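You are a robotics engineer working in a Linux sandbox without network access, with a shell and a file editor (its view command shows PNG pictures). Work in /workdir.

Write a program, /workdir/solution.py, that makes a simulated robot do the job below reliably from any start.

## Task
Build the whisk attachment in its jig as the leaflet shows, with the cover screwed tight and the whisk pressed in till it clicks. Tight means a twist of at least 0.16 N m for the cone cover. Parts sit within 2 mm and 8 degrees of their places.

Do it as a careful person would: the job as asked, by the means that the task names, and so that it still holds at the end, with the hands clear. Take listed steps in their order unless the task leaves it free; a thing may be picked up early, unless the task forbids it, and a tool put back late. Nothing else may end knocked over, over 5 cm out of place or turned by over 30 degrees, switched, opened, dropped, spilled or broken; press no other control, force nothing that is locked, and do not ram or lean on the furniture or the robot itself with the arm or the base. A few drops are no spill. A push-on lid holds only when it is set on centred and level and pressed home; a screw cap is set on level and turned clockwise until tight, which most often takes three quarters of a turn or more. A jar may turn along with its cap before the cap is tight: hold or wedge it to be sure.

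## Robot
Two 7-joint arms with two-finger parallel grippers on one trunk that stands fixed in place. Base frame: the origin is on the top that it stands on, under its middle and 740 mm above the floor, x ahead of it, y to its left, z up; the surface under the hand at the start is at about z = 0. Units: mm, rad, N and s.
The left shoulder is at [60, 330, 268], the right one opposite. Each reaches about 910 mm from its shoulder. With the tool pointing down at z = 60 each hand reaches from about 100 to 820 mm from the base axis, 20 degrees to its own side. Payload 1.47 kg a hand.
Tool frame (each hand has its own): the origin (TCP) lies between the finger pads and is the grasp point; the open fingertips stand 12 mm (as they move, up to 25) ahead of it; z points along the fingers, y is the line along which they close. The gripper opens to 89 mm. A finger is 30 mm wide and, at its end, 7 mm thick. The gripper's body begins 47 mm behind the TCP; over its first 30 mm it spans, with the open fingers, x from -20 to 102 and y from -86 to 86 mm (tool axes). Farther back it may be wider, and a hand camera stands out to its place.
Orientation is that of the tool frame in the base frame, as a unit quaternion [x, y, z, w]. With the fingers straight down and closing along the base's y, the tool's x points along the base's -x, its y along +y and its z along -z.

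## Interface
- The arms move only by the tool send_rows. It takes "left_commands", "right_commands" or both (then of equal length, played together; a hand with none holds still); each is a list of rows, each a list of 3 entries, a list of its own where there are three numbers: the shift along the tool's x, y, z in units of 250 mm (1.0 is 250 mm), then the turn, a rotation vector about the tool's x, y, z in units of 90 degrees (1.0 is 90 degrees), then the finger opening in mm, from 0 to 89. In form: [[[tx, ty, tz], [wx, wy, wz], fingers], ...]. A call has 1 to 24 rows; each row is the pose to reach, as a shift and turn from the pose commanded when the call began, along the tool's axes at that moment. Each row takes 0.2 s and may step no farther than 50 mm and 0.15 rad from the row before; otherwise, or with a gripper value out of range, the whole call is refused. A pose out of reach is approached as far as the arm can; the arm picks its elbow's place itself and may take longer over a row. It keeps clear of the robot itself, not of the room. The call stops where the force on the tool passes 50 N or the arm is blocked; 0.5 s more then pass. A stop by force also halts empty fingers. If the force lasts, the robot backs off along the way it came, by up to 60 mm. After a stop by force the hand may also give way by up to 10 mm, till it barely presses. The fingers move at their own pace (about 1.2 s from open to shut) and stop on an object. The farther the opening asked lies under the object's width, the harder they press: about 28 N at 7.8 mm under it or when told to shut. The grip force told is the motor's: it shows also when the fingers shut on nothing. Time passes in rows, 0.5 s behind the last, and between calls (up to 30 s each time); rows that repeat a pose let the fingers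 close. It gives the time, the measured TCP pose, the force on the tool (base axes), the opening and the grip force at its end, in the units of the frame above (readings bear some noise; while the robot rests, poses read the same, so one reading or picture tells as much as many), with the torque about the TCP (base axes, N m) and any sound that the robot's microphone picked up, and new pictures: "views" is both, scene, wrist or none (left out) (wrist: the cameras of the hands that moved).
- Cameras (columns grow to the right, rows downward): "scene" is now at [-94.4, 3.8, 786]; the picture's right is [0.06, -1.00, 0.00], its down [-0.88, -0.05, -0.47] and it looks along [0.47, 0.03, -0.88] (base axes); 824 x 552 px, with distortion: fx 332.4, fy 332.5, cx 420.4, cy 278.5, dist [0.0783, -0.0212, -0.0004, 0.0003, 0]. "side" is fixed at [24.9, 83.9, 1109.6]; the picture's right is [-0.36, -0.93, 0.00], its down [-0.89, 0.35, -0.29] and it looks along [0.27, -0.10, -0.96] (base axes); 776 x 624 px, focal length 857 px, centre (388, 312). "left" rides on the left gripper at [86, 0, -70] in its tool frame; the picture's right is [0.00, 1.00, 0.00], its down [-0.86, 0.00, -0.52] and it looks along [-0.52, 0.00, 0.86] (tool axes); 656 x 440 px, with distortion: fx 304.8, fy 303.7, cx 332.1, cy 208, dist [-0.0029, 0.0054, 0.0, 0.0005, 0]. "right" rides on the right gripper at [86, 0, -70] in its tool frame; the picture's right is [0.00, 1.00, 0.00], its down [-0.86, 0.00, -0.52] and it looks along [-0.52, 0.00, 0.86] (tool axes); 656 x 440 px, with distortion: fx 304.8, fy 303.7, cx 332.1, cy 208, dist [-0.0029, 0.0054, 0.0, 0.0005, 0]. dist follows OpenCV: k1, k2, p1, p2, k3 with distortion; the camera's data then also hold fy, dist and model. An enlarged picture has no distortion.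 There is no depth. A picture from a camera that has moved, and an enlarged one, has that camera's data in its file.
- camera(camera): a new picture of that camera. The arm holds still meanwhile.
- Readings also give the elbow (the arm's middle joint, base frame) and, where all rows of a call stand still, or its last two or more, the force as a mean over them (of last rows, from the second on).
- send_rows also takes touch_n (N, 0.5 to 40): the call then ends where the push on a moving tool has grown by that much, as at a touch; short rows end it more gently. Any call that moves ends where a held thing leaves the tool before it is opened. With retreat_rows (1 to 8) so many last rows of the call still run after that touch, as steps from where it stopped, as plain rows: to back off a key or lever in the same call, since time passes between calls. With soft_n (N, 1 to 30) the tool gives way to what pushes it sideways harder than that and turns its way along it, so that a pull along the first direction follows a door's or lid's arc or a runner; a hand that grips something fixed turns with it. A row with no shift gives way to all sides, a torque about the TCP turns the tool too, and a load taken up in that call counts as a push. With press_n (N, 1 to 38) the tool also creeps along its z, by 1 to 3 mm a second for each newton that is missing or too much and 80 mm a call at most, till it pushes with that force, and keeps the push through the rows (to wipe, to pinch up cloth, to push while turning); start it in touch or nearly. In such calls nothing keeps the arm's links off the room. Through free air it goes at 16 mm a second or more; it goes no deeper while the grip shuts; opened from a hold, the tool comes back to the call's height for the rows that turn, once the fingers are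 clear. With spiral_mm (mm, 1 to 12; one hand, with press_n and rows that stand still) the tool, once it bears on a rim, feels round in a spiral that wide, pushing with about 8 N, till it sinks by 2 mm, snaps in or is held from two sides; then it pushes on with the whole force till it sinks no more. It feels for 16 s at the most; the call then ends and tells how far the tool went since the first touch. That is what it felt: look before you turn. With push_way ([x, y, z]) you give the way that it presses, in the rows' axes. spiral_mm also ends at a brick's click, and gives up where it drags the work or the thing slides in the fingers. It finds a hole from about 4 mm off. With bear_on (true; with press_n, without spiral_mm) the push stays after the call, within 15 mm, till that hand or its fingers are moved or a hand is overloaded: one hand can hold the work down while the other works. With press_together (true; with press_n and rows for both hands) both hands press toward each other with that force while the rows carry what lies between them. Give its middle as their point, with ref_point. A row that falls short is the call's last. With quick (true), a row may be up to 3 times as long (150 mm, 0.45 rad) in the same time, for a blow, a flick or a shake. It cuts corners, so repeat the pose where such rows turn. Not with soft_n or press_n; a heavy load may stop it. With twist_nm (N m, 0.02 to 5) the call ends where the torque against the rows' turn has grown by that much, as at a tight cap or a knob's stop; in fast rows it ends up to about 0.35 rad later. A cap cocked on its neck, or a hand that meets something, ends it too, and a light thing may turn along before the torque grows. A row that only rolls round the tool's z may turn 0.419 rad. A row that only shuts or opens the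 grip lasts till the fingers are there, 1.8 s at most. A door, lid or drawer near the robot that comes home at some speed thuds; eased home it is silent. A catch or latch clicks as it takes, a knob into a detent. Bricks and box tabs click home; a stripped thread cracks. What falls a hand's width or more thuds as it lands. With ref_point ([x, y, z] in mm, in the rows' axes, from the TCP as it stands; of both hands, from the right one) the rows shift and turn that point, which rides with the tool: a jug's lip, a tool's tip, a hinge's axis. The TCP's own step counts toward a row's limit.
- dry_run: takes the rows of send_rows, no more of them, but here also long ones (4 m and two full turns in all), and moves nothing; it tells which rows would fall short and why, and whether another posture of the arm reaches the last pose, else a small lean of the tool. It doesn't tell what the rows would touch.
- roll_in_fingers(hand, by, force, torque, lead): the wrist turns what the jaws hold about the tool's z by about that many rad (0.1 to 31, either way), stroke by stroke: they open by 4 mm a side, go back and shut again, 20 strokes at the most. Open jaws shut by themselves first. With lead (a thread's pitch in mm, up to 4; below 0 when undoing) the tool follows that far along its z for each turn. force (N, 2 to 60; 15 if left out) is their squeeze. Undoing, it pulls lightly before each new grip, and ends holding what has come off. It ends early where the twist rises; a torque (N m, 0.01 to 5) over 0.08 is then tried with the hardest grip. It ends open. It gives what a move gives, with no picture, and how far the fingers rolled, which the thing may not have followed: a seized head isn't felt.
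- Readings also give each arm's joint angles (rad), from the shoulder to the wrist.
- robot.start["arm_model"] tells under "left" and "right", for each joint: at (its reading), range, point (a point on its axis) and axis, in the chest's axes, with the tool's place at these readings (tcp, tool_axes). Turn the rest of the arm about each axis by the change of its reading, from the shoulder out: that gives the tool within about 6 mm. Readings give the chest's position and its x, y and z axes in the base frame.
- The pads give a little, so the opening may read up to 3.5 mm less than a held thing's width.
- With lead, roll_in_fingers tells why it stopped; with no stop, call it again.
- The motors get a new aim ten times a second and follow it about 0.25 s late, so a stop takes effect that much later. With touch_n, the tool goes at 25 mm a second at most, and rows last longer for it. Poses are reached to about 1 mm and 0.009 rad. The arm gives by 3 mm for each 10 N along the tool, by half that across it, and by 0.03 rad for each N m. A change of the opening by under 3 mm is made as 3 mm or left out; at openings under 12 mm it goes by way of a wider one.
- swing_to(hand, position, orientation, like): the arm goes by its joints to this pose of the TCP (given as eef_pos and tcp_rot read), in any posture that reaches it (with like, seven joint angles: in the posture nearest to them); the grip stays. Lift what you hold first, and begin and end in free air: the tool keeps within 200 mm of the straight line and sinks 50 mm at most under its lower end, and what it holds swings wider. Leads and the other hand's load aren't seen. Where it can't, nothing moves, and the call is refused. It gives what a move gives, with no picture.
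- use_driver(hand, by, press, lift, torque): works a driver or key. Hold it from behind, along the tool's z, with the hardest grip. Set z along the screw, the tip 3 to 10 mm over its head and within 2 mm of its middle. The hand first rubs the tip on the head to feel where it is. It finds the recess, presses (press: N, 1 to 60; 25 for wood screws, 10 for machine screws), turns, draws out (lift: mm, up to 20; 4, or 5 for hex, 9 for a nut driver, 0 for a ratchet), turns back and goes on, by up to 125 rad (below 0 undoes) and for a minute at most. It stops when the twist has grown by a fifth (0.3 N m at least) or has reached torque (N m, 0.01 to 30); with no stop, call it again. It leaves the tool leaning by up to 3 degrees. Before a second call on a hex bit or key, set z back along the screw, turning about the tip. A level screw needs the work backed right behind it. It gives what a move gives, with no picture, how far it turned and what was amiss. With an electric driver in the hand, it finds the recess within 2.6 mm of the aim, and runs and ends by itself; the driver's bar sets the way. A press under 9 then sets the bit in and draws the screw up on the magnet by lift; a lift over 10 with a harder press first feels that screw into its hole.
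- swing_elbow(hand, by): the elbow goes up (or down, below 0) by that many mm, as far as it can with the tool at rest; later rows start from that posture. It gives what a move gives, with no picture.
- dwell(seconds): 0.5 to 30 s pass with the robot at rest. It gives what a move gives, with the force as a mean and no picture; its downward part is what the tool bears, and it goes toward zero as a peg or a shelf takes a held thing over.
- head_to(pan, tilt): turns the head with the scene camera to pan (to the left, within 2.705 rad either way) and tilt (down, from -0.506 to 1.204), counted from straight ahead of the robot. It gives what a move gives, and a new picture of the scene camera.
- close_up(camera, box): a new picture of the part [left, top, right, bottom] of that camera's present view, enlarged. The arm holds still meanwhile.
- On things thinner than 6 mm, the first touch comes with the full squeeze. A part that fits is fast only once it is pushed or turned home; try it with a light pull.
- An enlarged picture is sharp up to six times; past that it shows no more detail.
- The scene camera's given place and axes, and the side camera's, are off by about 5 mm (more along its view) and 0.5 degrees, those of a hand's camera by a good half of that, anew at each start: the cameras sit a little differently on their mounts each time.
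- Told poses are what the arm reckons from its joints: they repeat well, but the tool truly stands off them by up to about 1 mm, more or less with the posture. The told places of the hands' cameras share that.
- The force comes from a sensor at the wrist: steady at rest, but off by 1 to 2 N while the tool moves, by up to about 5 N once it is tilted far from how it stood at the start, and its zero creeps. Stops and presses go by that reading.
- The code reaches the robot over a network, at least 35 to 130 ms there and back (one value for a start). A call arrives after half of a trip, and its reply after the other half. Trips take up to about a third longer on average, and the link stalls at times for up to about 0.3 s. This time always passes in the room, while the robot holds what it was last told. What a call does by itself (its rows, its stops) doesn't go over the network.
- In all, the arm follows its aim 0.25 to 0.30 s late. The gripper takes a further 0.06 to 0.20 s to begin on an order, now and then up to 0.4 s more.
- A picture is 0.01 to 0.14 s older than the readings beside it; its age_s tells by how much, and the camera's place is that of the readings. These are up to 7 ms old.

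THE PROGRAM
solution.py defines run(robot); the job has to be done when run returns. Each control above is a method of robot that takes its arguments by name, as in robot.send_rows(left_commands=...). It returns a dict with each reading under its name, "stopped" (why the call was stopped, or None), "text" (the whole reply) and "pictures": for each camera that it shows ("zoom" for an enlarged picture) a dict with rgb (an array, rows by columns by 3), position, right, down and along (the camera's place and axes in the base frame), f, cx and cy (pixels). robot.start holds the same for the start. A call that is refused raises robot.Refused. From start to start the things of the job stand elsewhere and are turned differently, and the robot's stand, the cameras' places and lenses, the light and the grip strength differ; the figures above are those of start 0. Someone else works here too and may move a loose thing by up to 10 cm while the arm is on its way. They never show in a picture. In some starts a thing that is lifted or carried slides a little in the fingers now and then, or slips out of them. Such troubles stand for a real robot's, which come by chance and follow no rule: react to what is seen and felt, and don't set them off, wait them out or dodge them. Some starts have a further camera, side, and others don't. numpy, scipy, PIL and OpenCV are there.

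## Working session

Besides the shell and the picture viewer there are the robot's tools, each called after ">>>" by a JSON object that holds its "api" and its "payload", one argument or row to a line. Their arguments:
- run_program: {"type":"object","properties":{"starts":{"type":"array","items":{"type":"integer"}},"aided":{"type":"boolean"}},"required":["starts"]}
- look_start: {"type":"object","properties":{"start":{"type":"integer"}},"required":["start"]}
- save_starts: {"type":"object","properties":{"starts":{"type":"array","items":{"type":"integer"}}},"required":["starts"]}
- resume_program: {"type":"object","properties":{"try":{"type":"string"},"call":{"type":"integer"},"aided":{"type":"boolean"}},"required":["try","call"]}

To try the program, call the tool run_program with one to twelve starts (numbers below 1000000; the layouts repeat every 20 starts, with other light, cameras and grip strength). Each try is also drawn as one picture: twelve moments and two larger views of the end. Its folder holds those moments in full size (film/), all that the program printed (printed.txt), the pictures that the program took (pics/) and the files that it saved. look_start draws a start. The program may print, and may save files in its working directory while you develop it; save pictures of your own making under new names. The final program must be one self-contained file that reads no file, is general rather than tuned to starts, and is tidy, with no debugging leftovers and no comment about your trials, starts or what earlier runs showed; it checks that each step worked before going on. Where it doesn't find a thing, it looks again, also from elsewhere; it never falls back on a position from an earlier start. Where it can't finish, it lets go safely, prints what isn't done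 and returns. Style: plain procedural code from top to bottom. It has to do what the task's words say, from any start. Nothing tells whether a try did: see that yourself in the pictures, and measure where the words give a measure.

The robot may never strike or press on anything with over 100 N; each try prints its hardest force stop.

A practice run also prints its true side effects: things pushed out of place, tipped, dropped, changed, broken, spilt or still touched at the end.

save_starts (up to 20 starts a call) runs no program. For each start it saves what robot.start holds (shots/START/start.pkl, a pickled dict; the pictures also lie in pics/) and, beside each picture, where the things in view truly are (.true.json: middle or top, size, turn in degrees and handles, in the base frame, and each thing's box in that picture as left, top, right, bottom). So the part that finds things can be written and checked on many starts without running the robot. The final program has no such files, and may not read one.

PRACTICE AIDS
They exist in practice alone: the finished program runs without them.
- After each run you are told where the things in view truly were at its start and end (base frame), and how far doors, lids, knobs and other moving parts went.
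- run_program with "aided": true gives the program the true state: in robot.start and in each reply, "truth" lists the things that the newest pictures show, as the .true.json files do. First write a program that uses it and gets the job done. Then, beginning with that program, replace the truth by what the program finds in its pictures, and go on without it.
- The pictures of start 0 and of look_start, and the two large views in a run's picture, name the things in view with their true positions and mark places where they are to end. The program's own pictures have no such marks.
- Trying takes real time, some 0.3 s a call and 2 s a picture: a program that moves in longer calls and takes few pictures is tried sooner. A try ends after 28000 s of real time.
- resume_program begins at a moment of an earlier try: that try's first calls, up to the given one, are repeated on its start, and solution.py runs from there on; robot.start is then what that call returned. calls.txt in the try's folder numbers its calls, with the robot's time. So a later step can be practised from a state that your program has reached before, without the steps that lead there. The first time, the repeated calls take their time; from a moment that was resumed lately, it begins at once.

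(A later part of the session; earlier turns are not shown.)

```bash
cd /workdir; sed -n 290,560p dev/src/60_steps.py; cat dev/src/70_job.py
```

```text
    top = along(things[0]["pose"], PARTS[things[0]["name"]]["height"] * 0.7)
    view = hand_view(robot, hand, np.r_[jig[0][:2], top[2]], 34)
    for thing in things:
        view["solids"] = [(other["name"], other["pose"]) for other in state["fitted"] if other is not thing]
        view["solids"].append((held["name"], held_pose(hand)))
        guess = (np.r_[thing["pose"][0][:2], PARTS[thing["name"]]["seat"]], spin(heading(thing["pose"][1])))
        pose, share = locate(view, thing["name"], guess, 3, rise=1.5)
        if share > 0.35:
            thing["pose"] = pose


def mean_angle(angles, folds):
    return np.angle(np.exp(1j * folds * np.array(angles)).sum()) / folds


def place_of(hand, name):
    """Where the part goes: the middle of its underside, and the heading it needs (None, if any will do)."""
    jig, seat = state[hand]["jig"], PARTS[name]["seat"]
    if name == "cup":
        return np.r_[jig[0][:2], seat], heading(jig[1]) + QUARTER
    poses = [thing["pose"] for thing in mates(name)]
    if name == "planet":
        sun, carrier = poses
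        taken = [thing["pose"][0][:2] for thing in state["fitted"] if thing["name"] == "planet"]
        pins = [(carrier[0] + carrier[1] @ spot)[:2] for spot in PIN_SPOTS]
        pin = min((pin for pin in pins if all(np.linalg.norm(pin - spot) > 8 for spot in taken)),
                  key=lambda pin: abs(wrap(bearing_of(pin - carrier[0][:2]) - heading(jig[1]) - 1)))
        return np.r_[pin, seat], 2 * bearing_of(pin - sun[0][:2]) - heading(sun[1]) + TURN / 24
    middle = np.mean([along(pose, PARTS[thing["name"]]["height"]) for pose, thing in zip(poses, mates(name))], 0)
    angles = [bearing_of(pose[0] - middle) for pose in poses]
    turn = None
    if name == "ring gear":
        turn = mean_angle([angle + (heading(pose[1]) - angle) / 3 for angle, pose in zip(angles, poses)], 36)
    if name == "spindle":
        turn = mean_angle(angles, 3)
    return np.r_[middle[:2], seat], turn


def fitting_yaw(hand, name, spot, turn, near):
    """The hand's yaw for fitting the held part, as near as can be to the given one."""
    if turn is None:
        return near
    now = heading(tool_axes([0, 0, 0, 0, upright_lean(hand)]) @ state[hand]["held"]["pose"][1])
    yaws = wrist_yaws(hand, spot, turn - now, TURN / PARTS[name]["folds"])
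    if name == "planet":
        slant = np.abs(wrap(yaws - bearing_of(spot - last_fitted("carrier")["pose"][0]), TURN / 2))
        yaws = yaws[np.abs(slant - np.radians(50)) <= np.radians(15.1)]
    return yaws[np.abs(yaws - near).argmin()]


def line_up(robot, hand, turned):
    """Brings the held part beside its place, measures both, and takes it over the place.  The hand stands so much
    turned from its easiest yaw.  Gives its pose with the part seated."""
    name, width = state[hand]["held"]["name"], reading(hand, "width")
    spot, turn = place_of(hand, name)
    yaw = fitting_yaw(hand, name, spot, turn, easy_yaw(hand, spot) + SIDE[hand] * turned)
    back = spin(yaw) @ [max(35, PARTS[name]["radius"] + 16), 0, 0]
    look = carrying(hand, np.r_[spot[:2], stack_top() + 12] + back, yaw, 0)
    travel(robot, hand, lifted_clear(hand, look, width, 6))
    check_held(robot, hand)
    if abs(upright_lean(hand)) > 0.2:
        raise Trouble(f"the {name} has tipped in the fingers")
    measure_mates(robot, hand)
    spot, turn = place_of(hand, name)
    lean = upright_lean(hand) if abs(upright_lean(hand)) > 0.06 else 0
    seated = carrying(hand, spot, fitting_yaw(hand, name, spot, turn, yaw), lean)
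    over = raised(seated, stack_top() + 4 - spot[2])
    stopped = move(robot, hand, [np.r_[over[:2], here(hand)[2], over[3:]], over], step=20, rest=2)
    if stopped:
        raise Trouble(stopped)
    return seated


def lower(robot, hand, seated):
    """Lowers the held part into its place, feeling for the way in where it catches.  Says whether it went in."""
    part = PARTS[state[hand]["held"]["name"]]
    goal = raised(seated, part.get("release", part["seat"] - 1.5) - part["seat"])
    depth = seated[2] + part.get("release", part.get("thread", part["seat"])) - part["seat"] + 1.8
    move(robot, hand, [goal], step=3, touch_n=7)
    if here(hand)[2] > depth:
        send(robot, hand, still(state[hand]["opening"], 4), press_n=8, spiral_mm=2)
    if here(hand)[2] > depth:
        move(robot, hand, [np.r_[here(hand)[:2], goal[2:]]], step=3, touch_n=7)
    return here(hand)[2] <= depth


def look_at_fitted(robot, hand, name, pose):
    """Looks with the empty hand, from a second side if need be, for the part at this pose on the jig.
    Gives where it is (None, if it isn't there) and whether that is its place."""
    top, seen = max(stack_top(), pose[0][2] + PARTS[name]["height"]), None
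    nearest = here(hand)[3] if np.linalg.norm(here(hand)[:2] - pose[0][:2]) < 60 else easy_yaw(hand, pose[0])
    for yaw in (nearest, nearest + np.sign(easy_yaw(hand, pose[0]) + SIDE[hand] - nearest)):
        look = np.r_[pose[0][:2], top + 40, yaw, 0] + np.r_[spin(yaw) @ [38, 0, 0], 0, 0]
        if np.linalg.norm(here(hand)[:2] - pose[0][:2]) < 60:
            move(robot, hand, [raised(here(hand), look[2] - here(hand)[2]), look], step=25, rest=2)
        else:
            travel(robot, hand, look, OPEN)
        view = part_view(robot, hand, name, pose, 6)
        for rise in (0, 5):
            found, share = locate(view, name, (pose[0] + rise * UP, pose[1]), 3, rise=3, lean=0.03)
            if share > 0.5 and abs(found[0][2] - pose[0][2] - 0.6) < 2 and tilt(found[1]) < 0.11:
                return found, True
            if share > 0.6:
                seen = found
    return seen, False


def press_seal(robot, hand):
    """Pushes the seal down the spindle with a fingertip on either side of it."""
    seal, spindle, opening = PARTS["seal"], last_fitted("spindle"), 14.5
    home = np.r_[along(spindle["pose"], PARTS["spindle"]["height"])[:2],
                 seal["seat"] + seal["height"] + tip_reach(opening), here(hand)[3], 0]
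    move(robot, hand, [raised(here(hand), home[2] + 17 - here(hand)[2])], step=10)
    move(robot, hand, [raised(home, 17)], opening, rest=3)
    move(robot, hand, [raised(home, -2.5)], step=2, touch_n=10)
    move(robot, hand, [raised(here(hand), 10)], step=5)
    send(robot, hand, still(30))


def fit_part(robot, hand):
    """Fits the held part and checks that it sits; where it doesn't, it is taken up and tried from another side."""
    name = state[hand]["held"]["name"]
    part = PARTS[name]
    for turned in (0, 0.7, -0.6, 1.4):
        seated = line_up(robot, hand, turned)
        if lower(robot, hand, seated):
            released, (position, rotation) = here(hand), held_pose(hand)
            height = position[2] if name == "cover" else part["seat"]
            let_go(robot, hand)
            if name == "seal":
                press_seal(robot, hand)
            found, sits = look_at_fitted(robot, hand, name, (np.r_[position[:2], height], spin(heading(rotation))))
            if sits:
                note_fitted(name, found)
                return
            if found is None:
                raise Trouble(f"the {name} isn't in its place")
            again = np.r_[found[0] + released[:3] - position, released[3:]]
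            move(robot, hand, [np.r_[again[:2], here(hand)[2], again[3:]]], part["width"] + 7, step=20, rest=2)
            move(robot, hand, [again], step=4, touch_n=3)
            grip(robot, hand, name, found, part["hold"], part["width"])
        move(robot, hand, [lifted_clear(hand, here(hand), reading(hand, "width"), 6)], step=5)
    raise Trouble(f"the {name} doesn't go in")


def sits_already(robot, name):
    """Whether a part that isn't on the bench has got into its place."""
    hand = nearer_hand(state["jig"][0])
    spot, turn = place_of(hand, name)
    park(robot, OTHER[hand])
    found, sits = look_at_fitted(robot, hand, name, (np.r_[spot[:2], PARTS[name].get("thread", spot[2])], spin(turn or 0)))
    if sits:
        note_fitted(name, found)
    return sits


def twist_on(robot, hand, zero):
    """Turns the held cover on in small steps while the twist is rising.  Says whether it got tight."""
    for _ in range(5):
        roll(robot, hand, 0.08, 0.04, SHUT, press_n=5)
        if reading(hand, "wrist_torque")[2] - zero >= TIGHT:
            return True
    return False


def screw_cover(robot):
    """Turns the cover clockwise, stroke by stroke, until it is tight, and looks whether it is down."""
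    hand = min(SIDE, key=lambda hand: np.linalg.norm(here(hand)[:2] - state["jig"][0][:2]))
    cover, part = last_fitted("cover"), PARTS["cover"]
    spot, opening, tight = cover["pose"][0], part["width"] + 9, False
    start = azimuth(hand, spot) + np.radians(168 * SIDE[hand] + 145)
    park(robot, OTHER[hand])
    for stroke in range(8):
        height = max(part["seat"], part["thread"] - THREAD_LEAD * state["turned"] / TURN)
        pose = np.r_[spot[:2], height + part["hold"] + tip_reach(part["width"]), start, 0]
        if stroke:
            move(robot, hand, [np.r_[pose[:3], here(hand)[3], 0]], opening)
            roll(robot, hand, here(hand)[3] - start, 0.41, opening)
        else:
            travel(robot, hand, raised(pose, 50), opening)
        if move(robot, hand, [pose], step=5, touch_n=4, rest=1) and here(hand)[2] > pose[2] + 2:
            raise Trouble("the fingers met something on the way to the cover")
        zero = reading(hand, "wrist_torque")[2]
        send(robot, hand, still(SHUT))
        angle, rate = (5.0, 0.4) if state["turned"] < 6 else (3.5, 0.15)
        stopped = roll(robot, hand, angle, rate, SHUT, press_n=5, twist_nm=0.15)
        tight = (stopped or reading(hand, "wrist_torque")[2] - zero > 0.1) and twist_on(robot, hand, zero)
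        state["turned"] += start - here(hand)[3]
        send(robot, hand, still(opening))
        if tight:
            break
    found, sits = look_at_fitted(robot, hand, "cover", (np.r_[spot[:2], part["seat"]], np.eye(3)))
    if not (tight and sits):
        raise Trouble("the cover isn't screwed down tight")
    cover["pose"], state["tight"] = found, True


def press(robot, hand, force):
    """Pushes straight down with that force.  Says whether a click was heard."""
    way = (-UP @ measured_frame(hand)[1]).tolist()
    send(robot, hand, still(state[hand]["opening"], 6), press_n=force, push_way=way)
    return any(sound in str(state["readings"].get("heard")) for sound in ("snap", "click"))


def insert_whisk(robot, hand):
    """Stands the held whisk in the spindle and presses on it until it clicks, or slides in the fingers."""
    spot = place_of(hand, "whisk")[0]
    for yaw in whisk_yaws(hand):
        beside = np.r_[spot[:2], stack_top() + 10] + spin(yaw) @ [45, 55 * SIDE[hand], 0]
        look = carrying(hand, beside, yaw, upright_lean(hand))
        if in_reach(robot, hand, look, SHUT):
            break
    else:
        raise Trouble("the hand can't hold the whisk over the spindle")
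    for _ in range(3):
        travel(robot, hand, look)
        check_held(robot, hand)
        if not 1.1 < upright_lean(hand) < 1.7:
            raise Trouble("the whisk has tipped in the fingers")
        measure_mates(robot, hand)
        seated = carrying(hand, place_of(hand, "whisk")[0], yaw, upright_lean(hand))
        move(robot, hand, [raised(seated, 22), raised(seated, 15)], step=20, rest=2)
        move(robot, hand, [raised(seated, -4)], step=2, touch_n=3)
        if here(hand)[2] > seated[2] + 5:
            way = (-UP @ measured_frame(hand)[1]).tolist()
            send(robot, hand, still(SHUT, 4), press_n=8, spiral_mm=3, push_way=way)
            move(robot, hand, [np.r_[here(hand)[:2], seated[2] - 4, seated[3:]]], step=2, touch_n=3)
        if here(hand)[2] < seated[2] + 5:
            break
        move(robot, hand, [raised(here(hand), 12)], step=4)
    else:
        raise Trouble("the whisk doesn't go in")
    touching, (position, rotation) = here(hand), held_pose(hand)
    for force in (14, 20, 23, 26, 30):
        state["clicked"] = press(robot, hand, force)
        if state["clicked"] or here(hand)[2] < touching[2] - 4:
            break
    pose = (np.r_[position[:2], PARTS["whisk"]["seat"]], spin(heading(rotation)))
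    state["fitted"].append(dict(name="whisk", pose=pose))
    state[hand]["held"] = None
    move(robot, hand, [np.r_[touching[:2], here(hand)[2] + 1, touching[3:]]], 40, rest=3)
    move(robot, hand, [here(hand) - np.r_[75 * tool_axes(here(hand))[:, 2], 0, 0]], step=15, rest=2)
    found, share = locate(part_view(robot, hand, "whisk", pose, 4), "whisk", pose, 3, rise=3, lean=0.03)
    if share < 0.5 or abs(found[0][2] - pose[0][2]) > 4 or tilt(found[1]) > 0.12:
        state["fitted"].pop()
        state["clicked"] = False
        raise Trouble("the whisk doesn't stand in the spindle")
    last_fitted("whisk")["pose"] = found


def press_whisk_from_above(robot):
    """Takes the top of the whisk's balloon between the fingertips and presses on it until it clicks."""
    hand = min(SIDE, key=lambda hand: np.linalg.norm(here(hand)[:2] - state["jig"][0][:2]))
    spot = place_of(hand, "whisk")[0]
    top = np.r_[spot + UP * (PARTS["whisk"]["height"] + tip_reach(16)), easy_yaw(hand, spot), 0]
    park(robot, OTHER[hand])
    travel(robot, hand, raised(top, 15), 16)
    move(robot, hand, [raised(top, -12)], step=2, touch_n=3)
    state["clicked"] = any(press(robot, hand, force) for force in (14, 22, 28, 34))
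    move(robot, hand, [raised(top, 25)], step=5)
    if not state["clicked"]:
        raise Trouble("the whisk didn't click")


# ---------------------------------------------------------------- the job

MOST_TROUBLES = 14


def begin(robot):
    state.clear()
    state.update({"readings": robot.start, "jig": None, "pan": 0.0, "furniture": np.zeros((0, 4)), "loose": [],
                  "fitted": [], "looked in vain": [], "surveyed": False, "whisk moved": False, "turned": 0.0,
                  "untouched": False, "last had": {}, "tight": False, "clicked": False})
    for hand in SIDE:
        picture = robot.start["pictures"][hand]
        state[hand] = dict(yaw=0.0, opening=OPEN, mount=np.zeros(6), jig=None, held=None,
                           size=np.array(picture["rgb"].shape[1::-1], float),
                           lens=dict(focal=np.full(2, picture["f"]), centre=np.array([picture["cx"], picture["cy"]])))
        state[hand]["out of reach"] = []


def in_the_way(thing):
    """A loose thing that has to be put aside before this one is taken, if there is one."""
    others = [(other, discs(other["name"], other["pose"])) for other in state["loose"] if other is not thing]
    own = discs(thing["name"], thing["pose"])
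    for other, blocks in others:
        if apart(blocks, np.array([[*state["jig"][0][:2], 58, 0]])) < 0:
            return other
        if other["name"] == "whisk" and apart(blocks, own) < 15:
            return other
    choices = grasp_choices(thing)
    if others and (not choices or choices[0]["gap"] < 1.5):
        gap, nearest = min(((apart(blocks, own), other) for other, blocks in others), key=first)
        return nearest if gap < 40 else None
    return None


def seek(robot, name):
    """Looks for a part that the head's camera didn't show: in its place, where it was lost, on the jig, all round,
    and under the whisk."""
    if name in state["last had"] and name != "whisk":
        if sits_already(robot, name) or any(look_closely(robot, name, centre)
                                            for centre in (state["jig"][0], state["last had"][name])):
            return
    if look_around(robot, name):
        return
    if state["whisk moved"] or not loose_ones("whisk"):
        raise Trouble(f"the {name} is nowhere to be seen")
    put_down(robot, take(robot, loose_ones("whisk")[0]))
    state["whisk moved"] = True


def next_part(robot, name):
    """Fits the next part, or sets down anew what is in its way or wasn't taken as fitting needs."""
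    thing = min(loose_ones(name), key=lambda thing: np.linalg.norm(thing["pose"][0] - state["jig"][0]))
    blocker = in_the_way(thing)
    hand = take(robot, blocker or thing)
    lean = upright_lean(hand)
    if not blocker and name != "whisk" and abs(lean) < 0.12:
        fit_part(robot, hand)
    elif not blocker and name == "whisk" and 1.3 < lean < 1.65 and reading(hand, "width") < 20 and whisk_yaws(hand):
        insert_whisk(robot, hand)
    else:
        put_down(robot, hand)


def next_step(robot):
    for hand in SIDE:
        if state[hand]["held"]:
            put_down(robot, hand)
    wanted = ORDER[len(state["fitted"]):][:1]
    if not state["surveyed"] or (wanted and not loose_ones(wanted[0]) and not state["untouched"]):
        survey(robot)
    if len(state["fitted"]) > ORDER.index("cover") and not state["tight"]:
        screw_cover(robot)
    elif not wanted:
        press_whisk_from_above(robot)
    elif loose_ones(wanted[0]):
        next_part(robot, wanted[0])
    else:
        seek(robot, wanted[0])


def finish(robot):
    """Lets go of what a hand still holds, takes both hands clear and says what isn't done."""
    for hand in SIDE:
        try:
            if state[hand]["held"]:
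                put_down(robot, hand)
        except (Trouble, robot.Refused):
            move(robot, hand, [raised(here(hand), -here(hand)[2])], step=8, touch_n=3)
            let_go(robot, hand)
        try:
            park(robot, hand)
        except (Trouble, robot.Refused) as trouble:
            print(f"The {hand} hand isn't parked: {trouble}")
    undone = ([f"fit the {name}" for name in ORDER[len(state["fitted"]):]]
              + ["screw the cover tight"] * (not state["tight"]) + ["click the whisk in"] * (not state["clicked"]))
    print("Not done: " + ", ".join(undone) if undone else "Done: the cover is tight and the whisk has clicked in.")


def work(robot):
    troubles = 0
    for _ in range(60):
        if state["clicked"] or troubles == MOST_TROUBLES:
            break
        try:
            next_step(robot)
        except (Trouble, robot.Refused) as trouble:
            print(f"Looking again: {trouble}")
            troubles += 1
            state["surveyed"] = False
    finish(robot)


def run(robot):
    begin(robot)
    work(robot)
```

```bash
cd /workdir; cat dev/debug.py dev/build.py dev/drops.py dev/lg.sh dev/ed.py
```

```text
# ======== dev wrapper
import pickle, time, base64, traceback
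_log = open('log.txt', 'w', buffering=1); _n = [0]; _rec = []; _quiet = [0]
def L(*a):
    print(f'[{_n[0]}]', *[np.round(x, 2).tolist() if isinstance(x, (np.ndarray, float)) else x for x in a], file=_log)
def P_(pose): return ' '.join(f'{v:.1f}' for v in pose[0]) + f" y{np.degrees(bearing_of(pose[1][:, 2]) if lying(pose) else heading(pose[1])):.1f} t{np.degrees(tilt(pose[1])):.1f}"
class _Rob:
    def __init__(s, r): s._r = r; s.start = r.start; s.Refused = r.Refused
    def __getattr__(s, k):
        def f(**kw):
            _n[0] += 1
            try: r = (k == 'send_rows' and '_inject' in globals() and _inject(s._r, kw)) or getattr(s._r, k)(**kw)
            except s.Refused as e:
                L('REFUSED', k, str(e)[:300]); raise
            if k == 'dry_run': L('dry', r['text'][:200].replace('hand would fall short','').replace('no clear posture reaches the last pose from here','NP'))
            elif k not in ('close_up', 'camera'):
                h = kw.get('hand') or ('left' if 'left_commands' in kw else 'right')
                extra = [l for l in r['text'].split('\n') if not l.startswith(('time_s', 'left_', 'right_', 'chest', 'head pan')) and 'joints allow' not in l]
                extra = ' | '.join(extra).replace("the force on the tool changed by as much as was asked; the commanded pose now lies on the row's line, as far along as the tool got", 'TOUCH')
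                m = measured_pose_of(r, h)
                L(k[:4], h[0], r['time_s'], *r[h + '_eef_pos'], m, 'F', *r[h + '_wrist_force'], 'T', r[h + '_wrist_torque'][2], 'q', *[round(x, 1) for x in r[h + '_joint angles']], 'g', r[h + '_grasp_force'], 'w', r[h + '_width'], ' '.join(f'{a[:5]}={b}' for a, b in kw.items() if isinstance(b, (int, float))), extra)
            return r
        return f
def measured_pose_of(r, h):
    a = Rotation.from_quat(r[h + '_tcp_rot']).as_matrix()
    return f"y{np.degrees(np.arctan2(-a[0,1],a[1,1])):.1f} l{np.degrees(np.arctan2(a[2,0],-a[2,2])):.1f}"
_make_view = make_view
def make_view(picture, position=None):
    v = _make_view(picture, position); v['call'] = _n[0]; return v
_k = [0]
def _show(view, name, pose, out, share, a=(), k={}, tag='fit'):
    _k[0] += 1
    L('  ' + tag, _k[0], name, P_(out), 's', float(share))
    im = view['rgb'][:, :, ::-1].copy()
    e = seen_edges(view, name, out)
    if len(e):
        for u, v in project(view, e[:, :3] @ out[1].T + out[0]): cv2.circle(im, (int(u * 8), int(v * 8)), 6, (0, 255, 0), -1, cv2.LINE_AA, 3)
    cv2.putText(im, f'{_k[0]} c{_n[0]} {name} {share:.2f}', (100, 20), 0, 0.6, (0, 255, 255), 2)
    cv2.imwrite(f'fit{_k[0]:03d}.jpg', im)
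    _rec.append(dict(k=_k[0], name=name, pose=pose, out=out, share=share, a=a, kw=k, view={q: view[q] for q in ('eye', 'axes', 'focal', 'centre', 'call', 'fingers', 'solids', 'bench') if q in view}))
_fit = fit
def fit(view, name, pose, *a, **k):
    out, share = _fit(view, name, pose, *a, **k)
    if not _quiet[0] and view['rgb'].shape[1] < 2000: _show(view, name, pose, out, share, a, k)
    return out, share
_search = search
def search(view, name, spot, radius, slant):
    _quiet[0] += 1
    try: merit, pose = _search(view, name, spot, radius, slant)
    finally: _quiet[0] -= 1
    if view['rgb'].shape[1] < 2000: _show(view, name, pose, pose, merit, (spot, radius, slant), {}, 'srch')
    return merit, pose
_search_whisk = search_whisk
def search_whisk(view, *a):
    merit, pose = _search_whisk(view, *a)
    if view['rgb'].shape[1] < 2000: L('  srchw', P_(pose), float(merit))
    return merit, pose
_note_parts = note_parts
def note_parts(view, flat, free):
    t0 = time.process_time(); had = len(state['loose'])
    _note_parts(view, flat, free)
    im = view['rgb'][:, :, ::-1].copy()
    for t in state['loose']:
        e = seen_edges(view, t['name'], t['pose'])
        for u, v in project(view, e[:, :3] @ t['pose'][1].T + t['pose'][0]): cv2.circle(im, (int(u * 8), int(v * 8)), 5, (0, 255, 0), -1, cv2.LINE_AA, 3)
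        cv2.putText(im, t['name'], tuple(int(x) for x in project(view, t['pose'][0]) + [15, 25]), 0, 0.7, (0, 255, 255), 2)
    cv2.imwrite(f'wide{_n[0]:04d}.jpg', im, [1, 80])
    pickle.dump(dict({q: w for q, w in view.items() if q not in ('image', 'fields')}, state={k: v for k, v in state.items() if k not in ('readings', 'plain')}, had=had), open(f'wide{_n[0]:04d}.pkl', 'wb'))
    L('NOTED', f'{time.process_time() - t0:.0f}s', '; '.join(f"{t['name']} {t['pose'][0][0]:.0f} {t['pose'][0][1]:.0f}" + ('' if upright(t['pose']) else f" T{np.degrees(tilt(t['pose'][1])):.0f}") for t in state['loose'][had:]), 'MISSING', missing_parts())
def _traced(name):
    inner = globals()[name]
    def outer(*a, **k):
        L('>>', name, *[x['name'] if isinstance(x, dict) else x for x in a[1:] if isinstance(x, (str, dict, float, int))])
        return inner(*a, **k)
    globals()[name] = outer
for _f in 'survey look_around look_closely press_seal take put_down line_up screw_cover insert_whisk press_whisk_from_above sits_already finish'.split(): _traced(_f)
def mark(tag):
    L('MARK', tag)
    pickle.dump({k: ({q: w for q, w in v.items() if q != 'pictures'} if k == 'readings' else np.uint8(np.minimum(v, 255)) if k == 'plain' else v) for k, v in state.items()}, open(f'state_{_n[0]}.pkl', 'wb'))
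_next_step = next_step; _stuck = []
class _GiveUp(Exception): pass
def next_step(robot):
    try: _next_step(robot)
    except (Trouble, robot.Refused) as e:
        L('TROUBLE', str(e)[:300]); mark('trouble'); _stuck.append(len(state['fitted']))
        if 'nowhere' in str(e) or _stuck[-5:] == _stuck[-1:] * 5: raise _GiveUp()
        raise
    mark(f"{len(state['fitted'])} fitted")
_run = run
def run(robot):
    r = _Rob(robot)
    try:
        if RESUME:
            import zlib
            state.update(pickle.loads(zlib.decompress(base64.b64decode(RESUME[1])))); _n[0] = RESUME[0]
            globals().get('resumed', work)(r)
        else:
            _run(r)
    except _GiveUp: print('GAVE UP')
    except Exception:
        L('CRASH', traceback.format_exc()); raise
    finally:
        pickle.dump(_rec, open('fits.pkl', 'wb'))
MOST_TROUBLES = 30
import sys,glob,base64,zlib
# build.py [extra.py ...] [--resume run call] [--final]
a=sys.argv[1:]
src=''.join(open(f).read() for f in sorted(glob.glob('/workdir/dev/src/*.py')))
if '--final' in a:
    open('/workdir/solution.py','w').write(src.rstrip()+'\n'); sys.exit()
res='None'
if '--resume' in a:
    i=a.index('--resume'); run,call=a[i+1],int(a[i+2]); del a[i:i+3]
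    res=repr((call,base64.b64encode(zlib.compress(open(glob.glob(f'/workdir/runs/{run}*')[0]+f'/state_{call}.pkl','rb').read())).decode()))
open('/workdir/solution.py','w').write(src+''.join(open(f).read() for f in a)+f'\nRESUME = {res}\n'+open('/workdir/dev/debug.py').read())

# ======== dev only: drops parts on purpose to exercise the recovery
_D = dict(rng=None, plan={}, gone=0.0, was=None)
def _inject(r, kw):
    hand = 'left' if 'left_commands' in kw else 'right'; rows = kw[hand + '_commands']; held = state[hand]['held']
    if _D['rng'] is None:
        _D['rng'] = np.random.default_rng(int(abs(np.sum(r.start['pictures']['scene']['rgb'].astype(int)))) + DROP_SEED)
        _D['plan'] = {n: _D['rng'].uniform(*DROP_RANGE) for n in PARTS if _D['rng'].random() < DROP_P.get(n, DROP_P['*'])}
        L('PLAN', {k: round(v) for k, v in _D['plan'].items()})
    if not held: _D['gone'] = 0.0; return None
    if held['name'] not in _D['plan'] or 'press_n' in kw: return None
    pts = np.array([[0, 0, 0]] + [row[0] for row in rows]) * 250
    run = _D['gone'] + np.linalg.norm(np.diff(pts, axis=0), axis=1).cumsum()
    _D['gone'] = run[-1]
    if run[-1] < _D['plan'][held['name']]: return None
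    k = int(np.argmax(run >= _D['plan'].pop(held['name'])))
    k = max(k - 1, 0)
    wide = min(float(reading(hand, 'width')) + 7, 89)
    new = rows[:k] + [[a, b, wide] for a, b, _ in (rows + rows[-1:] * 3)[k:min(k + 3, 24)]]
    r.send_rows(**{hand + '_commands': new}); _n[0] += 1
    out = r.send_rows(**{hand + '_commands': still(state[hand]['opening'])})
    L('DROPPED', held['name'], 'row', k, 'of', len(rows), out[hand + '_eef_pos'], 'w', out[hand + '_width'], out.get('heard'))
    if held['name'] != 'seal' and out[hand + '_width'] < 1.5: out['stopped'] = 'the held thing left the tool'
    return out
DROP_SEED, DROP_RANGE, DROP_P = 0, (55, 150), {'*': 0.45, 'sun pinion': 0.7}
#!/bin/bash
# lg.sh RUN [from-call] [to-call] : compact log; ALL=1 shows plain moves too
f=$(ls -d /workdir/runs/$1*)/log.txt
awk -v a=${2:-0} -v b=${3:-9999} '{n=substr($1,2)+0; if(n>=a&&n<=b) print}' $f | if [ -n "$ALL" ]; then cat; else grep -v "fit .* jig" | grep -v -E "^\[[0-9]+\] send .* w [0-9.]+ *$" | grep -v -E "touch=4 *$"; fi | cut -c1-${W:-230}
def ed(f,*pairs):
    p='/workdir/dev/src/'+f; s=open(p).read()
    for a,b in zip(pairs[::2],pairs[1::2]):
        assert s.count(a)==1,(f,s.count(a),a[:80])
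        s=s.replace(a,b)
    open(p,'w').write(s)
def fn(f,name,new):
    import re
    p='/workdir/dev/src/'+f; s=open(p).read()
    m=re.search(r'^def '+name+r'\(.*?(?=^\n\n(?:def |# -|class |[A-Z_]+ =)|\Z)',s,re.S|re.M); assert m,name
    s=s[:m.start()]+new.strip('\n')+'\n'+s[m.end():] if new.strip() else s[:m.start()]+s[m.end()+2:]
    open(p,'w').write(s)
```

```bash
cd /workdir; ls runs | tail -30; for s in 141 156; do echo == $s; grep -n "press_seal\|TROUBLE" runs/034_start$s/log.txt; done
```

```text
030_start102
030_start105
030_start115
030_start118
031_start7
032_start122
032_start123
032_start126
032_start127
032_start128
032_start129
032_start132
032_start133
032_start134
032_start136
032_start137
032_start139
033_start127
034_start140
034_start141
034_start142
034_start144
034_start145
034_start147
034_start150
034_start151
034_start154
034_start155
034_start156
034_start158
== 141
46:[38] TROUBLE the cup slipped out of the fingers
107:[90] TROUBLE the sun pinion slipped out of the fingers
146:[126] TROUBLE the carrier slipped out of the fingers
186:[161] TROUBLE the planet slipped out of the fingers
291:[246] TROUBLE the spindle slipped out of the fingers
336:[284] TROUBLE the spacer slipped out of the fingers
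395:[335] TROUBLE the cover slipped out of the fingers
466:[396] TROUBLE the seal isn't to be seen in the fingers
500:[428] >> press_seal left
512:[437] TROUBLE the seal isn't in its place
559:[471] TROUBLE the seal isn't where it was seen
844:[502] TROUBLE the seal isn't where it was seen
1125:[529] TROUBLE no hand reaches the seal
== 156
98:[73] TROUBLE the sun pinion slipped out of the fingers
165:[130] TROUBLE the planet slipped out of the fingers
292:[228] TROUBLE the ring gear slipped out of the fingers
332:[263] TROUBLE the spindle slipped out of the fingers
394:[314] TROUBLE the bearing slipped out of the fingers
457:[369] TROUBLE the cover slipped out of the fingers
526:[431] >> press_seal left
538:[440] TROUBLE the seal isn't in its place
689:[463] TROUBLE no hand reaches the seal
972:[490] TROUBLE no hand reaches the seal
1254:[516] TROUBLE no hand reaches the seal
1540:[546] TROUBLE the seal isn't where it was seen
```

```bash
cd /workdir; ALL=1 W=260 dev/lg.sh 034_start156 415 441 | sed 's/ q .* g / g /'; echo; ALL=1 W=260 dev/lg.sh 034_start141 415 438 | sed 's/ q .* g / g /'
```

```text
[415] send l 777.4 331.4 49.8 56.7 y130.2 l0.0 F 1.1 -0.1 0.3 T 0.0 g 0.0 w 67.5  
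[416] send l 779.4 306.7 79.1 125.6 y129.7 l-0.3 F 0.5 -0.3 0.3 T 0.01 g 0.0 w 67.5  
[417]   fit 114 cover 330.8 50.6 23.9 y0.0 t0.3 s 0.88
[417] MARK 12 fitted
[417] >> take seal
[418] send l 787.6 378.5 150.5 80.5 y6.5 l0.2 F 1.0 -0.5 0.2 T 0.01 g 0.1 w 34.6  
[419] send l 788.9 379.1 150.4 56.6 y6.7 l-0.5 F 0.8 -0.1 0.6 T 0.01 g 0.1 w 34.6  
[420]   srch 115 seal 379.3 150.7 -0.0 y0.0 t0.0 s 0.94
[421] send l 790.1 379.4 150.3 37.6 y6.7 l0.2 F 1.0 0.1 0.3 T 0.01 g 0.1 w 34.6  
[422] send l 791.4 378.6 150.5 26.7 y6.7 l-0.0 F 1.0 -0.3 0.2 T 0.01 g 0.0 w 34.6 touch=4 
[423] send l 792.9 378.6 150.3 26.9 y6.7 l-0.0 F 0.7 -0.6 1.0 T 0.01 g 1.8 w 19.2  
[423] >> line_up left 0
[424] send l 795.4 362.1 68.0 126.2 y28.8 l0.0 F 0.7 -0.2 0.3 T 0.0 g 2.0 w 19.2  
[425]   fit 116 seal 364.3 69.1 97.6 y22.2 t1.1 s 0.91
[426]   fit 117 spindle 331.3 50.4 47.3 y174.3 t0.0 s 0.94
[426]   fit 118 spindle 331.2 50.3 47.5 y-145.7 t0.0 s 0.94
[427] send l 798.8 329.3 49.3 120.8 y29.3 l0.0 F 0.7 0.0 0.7 T 0.01 g 1.6 w 19.2  
[428] send l 800.3 328.8 48.9 111.5 y29.3 l0.0 F 1.2 0.3 2.0 T 0.02 g 1.5 w 19.2 touch=7 
[429] send l 801.5 328.8 48.9 111.4 y29.3 l0.0 F 0.8 0.0 0.8 T 0.01 g 0.1 w 24.0  
[430] send l 802.5 328.7 48.2 119.4 y29.2 l0.0 F 0.3 -0.4 0.3 T 0.0 g 0.1 w 24.0  
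[431] send l 803.5 329.0 48.4 119.4 y29.3 l0.0 F 0.4 -0.2 0.5 T 0.0 g 0.0 w 28.8  
[431] >> press_seal left
[432] send l 804.4 328.7 48.8 126.3 y29.3 l-0.3 F 0.7 -0.2 0.6 T 0.0 g 0.0 w 28.8  
[433] send l 805.9 330.9 50.1 126.4 y29.3 l0.0 F 0.5 -0.4 0.4 T 0.01 g 0.1 w 14.1  
[434] send l 808.1 332.3 50.2 117.0 y29.3 l0.4 F 0.5 0.2 2.2 T 0.01 g 0.3 w 14.1 touch=10 stopped in row 8 (left hand): TOUCH
[435] send l 809.2 332.1 50.8 127.0 y29.3 l0.3 F 0.4 -0.5 0.4 T 0.0 g 0.1 w 14.1  
[436] send l 810.6 332.1 50.7 126.9 y29.3 l0.3 F 0.5 -0.4 0.6 T 0.0 g 0.0 w 30.1  
[437] send l 812.3 363.8 69.0 128.5 y29.3 l0.1 F 0.6 -0.2 0.6 T 0.01 g 0.1 w 30.1  
[438]   fit 119 seal 332.5 51.3 77.2 y22.6 t0.7 s 0.32
[438]   fit 120 seal 329.4 49.7 81.3 y22.6 t1.1 s 0.37
[439] send l 815.5 333.4 87.9 127.3 y86.6 l-0.1 F 0.8 -0.2 0.7 T 0.01 g 0.0 w 30.1  
[440]   fit 121 seal 330.3 52.0 77.4 y22.6 t1.1 s 0.29
[440]   fit 122 seal 330.0 50.2 81.8 y22.6 t0.8 s 0.3
[440] TROUBLE the seal isn't in its place
[440] MARK trouble
[440] >> survey
[441] send l 819.4 328.4 459.7 321.1 y74.8 l-0.0 F 0.7 -0.6 0.5 T 0.01 g 0.1 w 30.1  

[415] send l 758.5 254.3 11.3 57.7 y31.3 l0.1 F 0.6 0.2 0.3 T 0.01 g 0.1 w 34.4  
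[416] send l 759.8 253.8 13.5 56.6 y31.3 l-0.1 F 0.8 0.4 0.2 T 0.01 g 0.1 w 34.4  
[417]   srch 99 seal 255.0 13.3 -0.1 y0.0 t0.0 s 1.01
[418] send l 761.0 255.0 13.5 37.8 y31.8 l0.0 F 1.0 0.1 0.1 T 0.01 g 0.1 w 34.4  
[419] send l 762.2 255.3 12.7 26.7 y31.3 l-0.0 F 0.4 0.7 0.1 T 0.01 g 0.0 w 34.4 touch=4 
[420] send l 763.7 255.3 12.8 27.2 y31.3 l-0.1 F 0.6 0.4 1.9 T 0.01 g 1.2 w 19.2  
[420] >> line_up left 0
[421] send l 766.5 410.8 71.8 126.3 y34.2 l0.3 F 0.4 -0.1 0.3 T 0.01 g 1.4 w 19.2  
[422]   fit 100 seal 412.4 72.1 97.8 y2.9 t0.7 s 0.8
[423]   fit 101 spindle 381.2 51.1 47.7 y-178.7 t0.0 s 0.92
[423]   fit 102 spindle 381.1 51.1 47.8 y-101.4 t0.0 s 0.9
[424] send l 770.0 379.4 50.5 121.0 y34.2 l-0.1 F 0.5 0.1 0.5 T 0.01 g 1.6 w 19.2  
[425] send l 771.5 379.2 50.5 111.5 y34.2 l-0.1 F 0.8 -0.3 1.7 T 0.01 g 1.5 w 19.2 touch=7 
[426] send l 772.7 379.3 50.3 110.3 y34.2 l-0.5 F 0.3 0.3 0.3 T 0.01 g 0.0 w 24.0  
[427] send l 773.5 379.0 50.9 118.3 y34.2 l-0.2 F 0.4 0.2 -0.2 T 0.0 g 0.0 w 24.0  
[428] send l 774.6 379.0 50.8 118.4 y34.2 l-0.2 F 0.4 0.2 -0.3 T 0.0 g 0.1 w 29.2  
[428] >> press_seal left
[429] send l 775.4 379.7 50.8 126.1 y34.2 l-0.2 F 0.7 0.3 0.2 T 0.0 g 0.1 w 29.2  
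[430] send l 776.9 380.7 50.8 125.8 y34.2 l0.2 F 0.8 0.5 0.1 T 0.0 g 0.1 w 14.0  
[431] send l 779.3 382.0 50.9 116.8 y34.2 l0.2 F 0.2 1.1 1.7 T 0.01 g 0.6 w 14.4 touch=10 stopped in row 9 (left hand): TOUCH
[432] send l 780.3 380.8 50.8 126.1 y34.2 l-0.2 F 0.3 0.5 0.1 T 0.01 g 0.1 w 14.0  
[433] send l 781.8 380.8 50.7 126.0 y34.2 l-0.2 F 0.3 0.5 0.1 T 0.0 g 0.1 w 30.0  
[434] send l 783.4 412.7 72.2 128.6 y34.1 l0.1 F 0.0 0.5 -0.1 T 0.01 g 0.0 w 30.0  
[435]   fit 103 seal 384.1 51.4 75.5 y2.9 t1.0 s 0.33
[435]   fit 104 seal 380.2 48.8 82.9 y2.9 t0.9 s 0.38
[436] send l 786.6 379.6 89.0 128.2 y91.5 l0.1 F 0.5 0.2 0.0 T 0.01 g 0.0 w 30.0  
[437]   fit 105 seal 379.8 52.9 75.8 y2.9 t1.7 s 0.39
[437]   fit 106 seal 381.0 50.1 82.9 y2.9 t0.1 s 0.27
[437] TROUBLE the seal isn't in its place
[437] MARK trouble
[437] >> survey
[438] send l 790.5 329.9 459.9 321.0 y74.5 l-0.0 F 0.6 0.2 0.2 T 0.01 g 0.0 w 30.0  
```

```bash
cd /workdir; for d in runs/032_start* runs/034_start*; do echo == $d; grep -A12 ">> press_seal" $d/log.txt | grep -E "touch=10|seal .* s " | head -3 | sed 's/ q .* g / g /' | cut -c1-200; done
```

```text
== runs/032_start122
== runs/032_start123
[303] send l 551.5 280.4 -1.3 109.0 y18.8 l0.2 F -0.6 0.7 4.4 T -0.01 g 0.5 w 14.4 touch=10 
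[307]   fit 118 seal 281.2 -1.2 76.0 y6.4 t0.5 s 0.93
== runs/032_start126
[294] send l 530.5 380.9 -100.1 109.0 y22.3 l0.1 F 0.2 -0.6 2.8 T 0.0 g 0.0 w 14.1 touch=10 
[298]   fit 109 seal 381.6 -100.2 76.5 y-7.8 t0.3 s 0.91
== runs/032_start127
== runs/032_start128
[278] send l 474.4 381.4 49.5 109.3 y33.8 l-0.1 F -1.4 1.5 4.7 T 0.0 g 0.5 w 14.4 touch=10 
[282]   fit 91 seal 381.5 50.0 76.2 y4.8 t0.3 s 0.94
== runs/032_start129
[272] send r 487.7 410.7 -153.5 109.0 y-48.5 l-0.1 F -0.9 1.0 5.9 T -0.01 g 0.2 w 14.9 touch=10 
[276]   fit 99 seal 410.7 -153.7 76.0 y52.2 t0.5 s 0.89
== runs/032_start132
[314] send r 559.7 380.7 -148.7 115.0 y-45.8 l-0.2 F 0.0 -0.1 0.0 T 0.02 g 0.1 w 14.4 touch=10 stopped in row 10 (right hand): TOUCH
[318]   fit 113 seal 381.2 -148.8 76.1 y2.9 t0.4 s 0.92
== runs/032_start133
[326] send r 558.3 380.6 -1.8 108.4 y-29.3 l-0.2 F -2.3 -1.5 4.2 T 0.0 g 0.4 w 14.3 touch=10 
[330]   fit 101 seal 380.6 -2.0 76.3 y-23.1 t0.4 s 0.92
== runs/032_start134
== runs/032_start136
[308] send l 565.9 330.3 50.2 108.6 y28.9 l-0.4 F -1.3 1.0 5.3 T 0.01 g 0.4 w 15.0 touch=10 
[312]   fit 108 seal 330.3 51.0 75.8 y4.1 t0.6 s 0.89
== runs/032_start137
[335] send l 601.5 280.4 -51.7 108.7 y15.4 l-0.4 F -0.8 1.4 4.9 T 0.02 g 0.7 w 14.3 touch=10 
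[339]   fit 95 seal 281.2 -51.5 75.9 y8.4 t0.5 s 0.92
== runs/032_start139
[288] send r 488.1 379.7 0.4 109.2 y-29.5 l0.2 F -1.4 -1.0 6.3 T 0.0 g 0.7 w 15.2 touch=10 
[292]   fit 91 seal 380.5 -0.3 75.9 y-42.3 t0.6 s 0.92
== runs/034_start140
[399] send l 725.1 379.9 -49.9 108.9 y25.2 l-0.2 F -1.6 2.0 5.7 T 0.0 g 0.2 w 14.3 touch=10 
[403]   fit 106 seal 380.0 -49.0 75.8 y3.2 t0.3 s 0.93
== runs/034_start141
[431] send l 779.3 382.0 50.9 116.8 y34.2 l0.2 F 0.2 1.1 1.7 T 0.01 g 0.6 w 14.4 touch=10 stopped in row 9 (left hand): TOUCH
[435]   fit 103 seal 384.1 51.4 75.5 y2.9 t1.0 s 0.33
[435]   fit 104 seal 380.2 48.8 82.9 y2.9 t0.9 s 0.38
== runs/034_start142
[458] send l 792.7 380.6 -0.4 108.9 y29.5 l-0.0 F 0.0 -0.2 3.6 T 0.0 g 0.8 w 15.1 touch=10 
[462]   fit 119 seal 380.1 0.4 76.1 y-7.8 t0.5 s 0.96
== runs/034_start144
== runs/034_start145
== runs/034_start147
== runs/034_start150
== runs/034_start151
[469] send l 866.9 379.7 -50.2 109.3 y25.0 l0.5 F -0.7 1.7 6.1 T 0.04 g 0.8 w 14.4 touch=10 
[473]   fit 136 seal 379.7 -49.2 75.7 y6.2 t0.4 s 0.94
== runs/034_start154
[414] send l 747.0 280.2 -0.4 109.0 y18.5 l-0.2 F 0.1 0.9 4.4 T 0.04 g 0.1 w 14.4 touch=10 
[418]   fit 106 seal 280.1 -0.3 76.3 y2.7 t0.3 s 0.96
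== runs/034_start155
== runs/034_start156
[434] send l 808.1 332.3 50.2 117.0 y29.3 l0.4 F 0.5 0.2 2.2 T 0.01 g 0.3 w 14.1 touch=10 stopped in row 8 (left hand): TOUCH
[438]   fit 119 seal 332.5 51.3 77.2 y22.6 t0.7 s 0.32
[438]   fit 120 seal 329.4 49.7 81.3 y22.6 t1.1 s 0.37
== runs/034_start158
[324] send l 566.6 379.6 -1.3 109.0 y29.4 l0.1 F -1.0 1.1 5.7 T -0.02 g 0.3 w 14.5 touch=10 
[328]   fit 93 seal 379.8 -0.3 75.5 y8.0 t0.5 s 0.92
```

```bash
cd /workdir; cat dev/mont.py; python dev/mont.py 034_start156 116 118 119 121; cp tmp/m.jpg tmp/m1.jpg; python dev/mont.py 034_start141 100 102 103 105;  cp tmp/m.jpg tmp/m2.jpg; ls runs/034_start156/pics | head; grep -n -i "seal" runs/034_start156/printed.txt | head
```

```text
import sys,glob,cv2,numpy as np,os
run=glob.glob(f'/workdir/runs/{sys.argv[1]}*')[0]; ks=[]
for a in sys.argv[2:]:
    ks+=list(range(int(a.split('-')[0]),int(a.split('-')[1])+1)) if '-' in a else [a if a[0]=='p' else int(a)]
if os.path.exists('/workdir/tmp/m.jpg'): os.remove('/workdir/tmp/m.jpg')
W=400 if len(ks)>6 else 520; n=4 if len(ks)>6 else 3
ims=[cv2.imread(f'{run}/fit{k:03d}.jpg' if isinstance(k,int) else glob.glob(f'{run}/pics/{int(k[1:]):03d}_*.png')[0]) for k in ks]
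ims=[cv2.resize(i[:,(i.shape[1]-int(i.shape[0]*1.1))//2:][:,:int(i.shape[0]*1.1)],(W,int(W/1.1)),interpolation=cv2.INTER_AREA) for i in ims if i is not None]
n=min(n,len(ims))
while len(ims)%n: ims.append(ims[0]*0)
cv2.imwrite('/workdir/tmp/m.jpg',np.vstack([np.hstack(ims[k:k+n]) for k in range(0,len(ims),n)]),[1,90])
000_left.json
000_left.png
000_right.json
000_right.png
000_scene.json
000_scene.png
000_side.json
000_side.png
006_scene.json
006_scene.png
7:Looking again: the seal isn't in its place
8:Looking again: no hand reaches the seal
9:Looking again: no hand reaches the seal
10:Looking again: no hand reaches the seal
```

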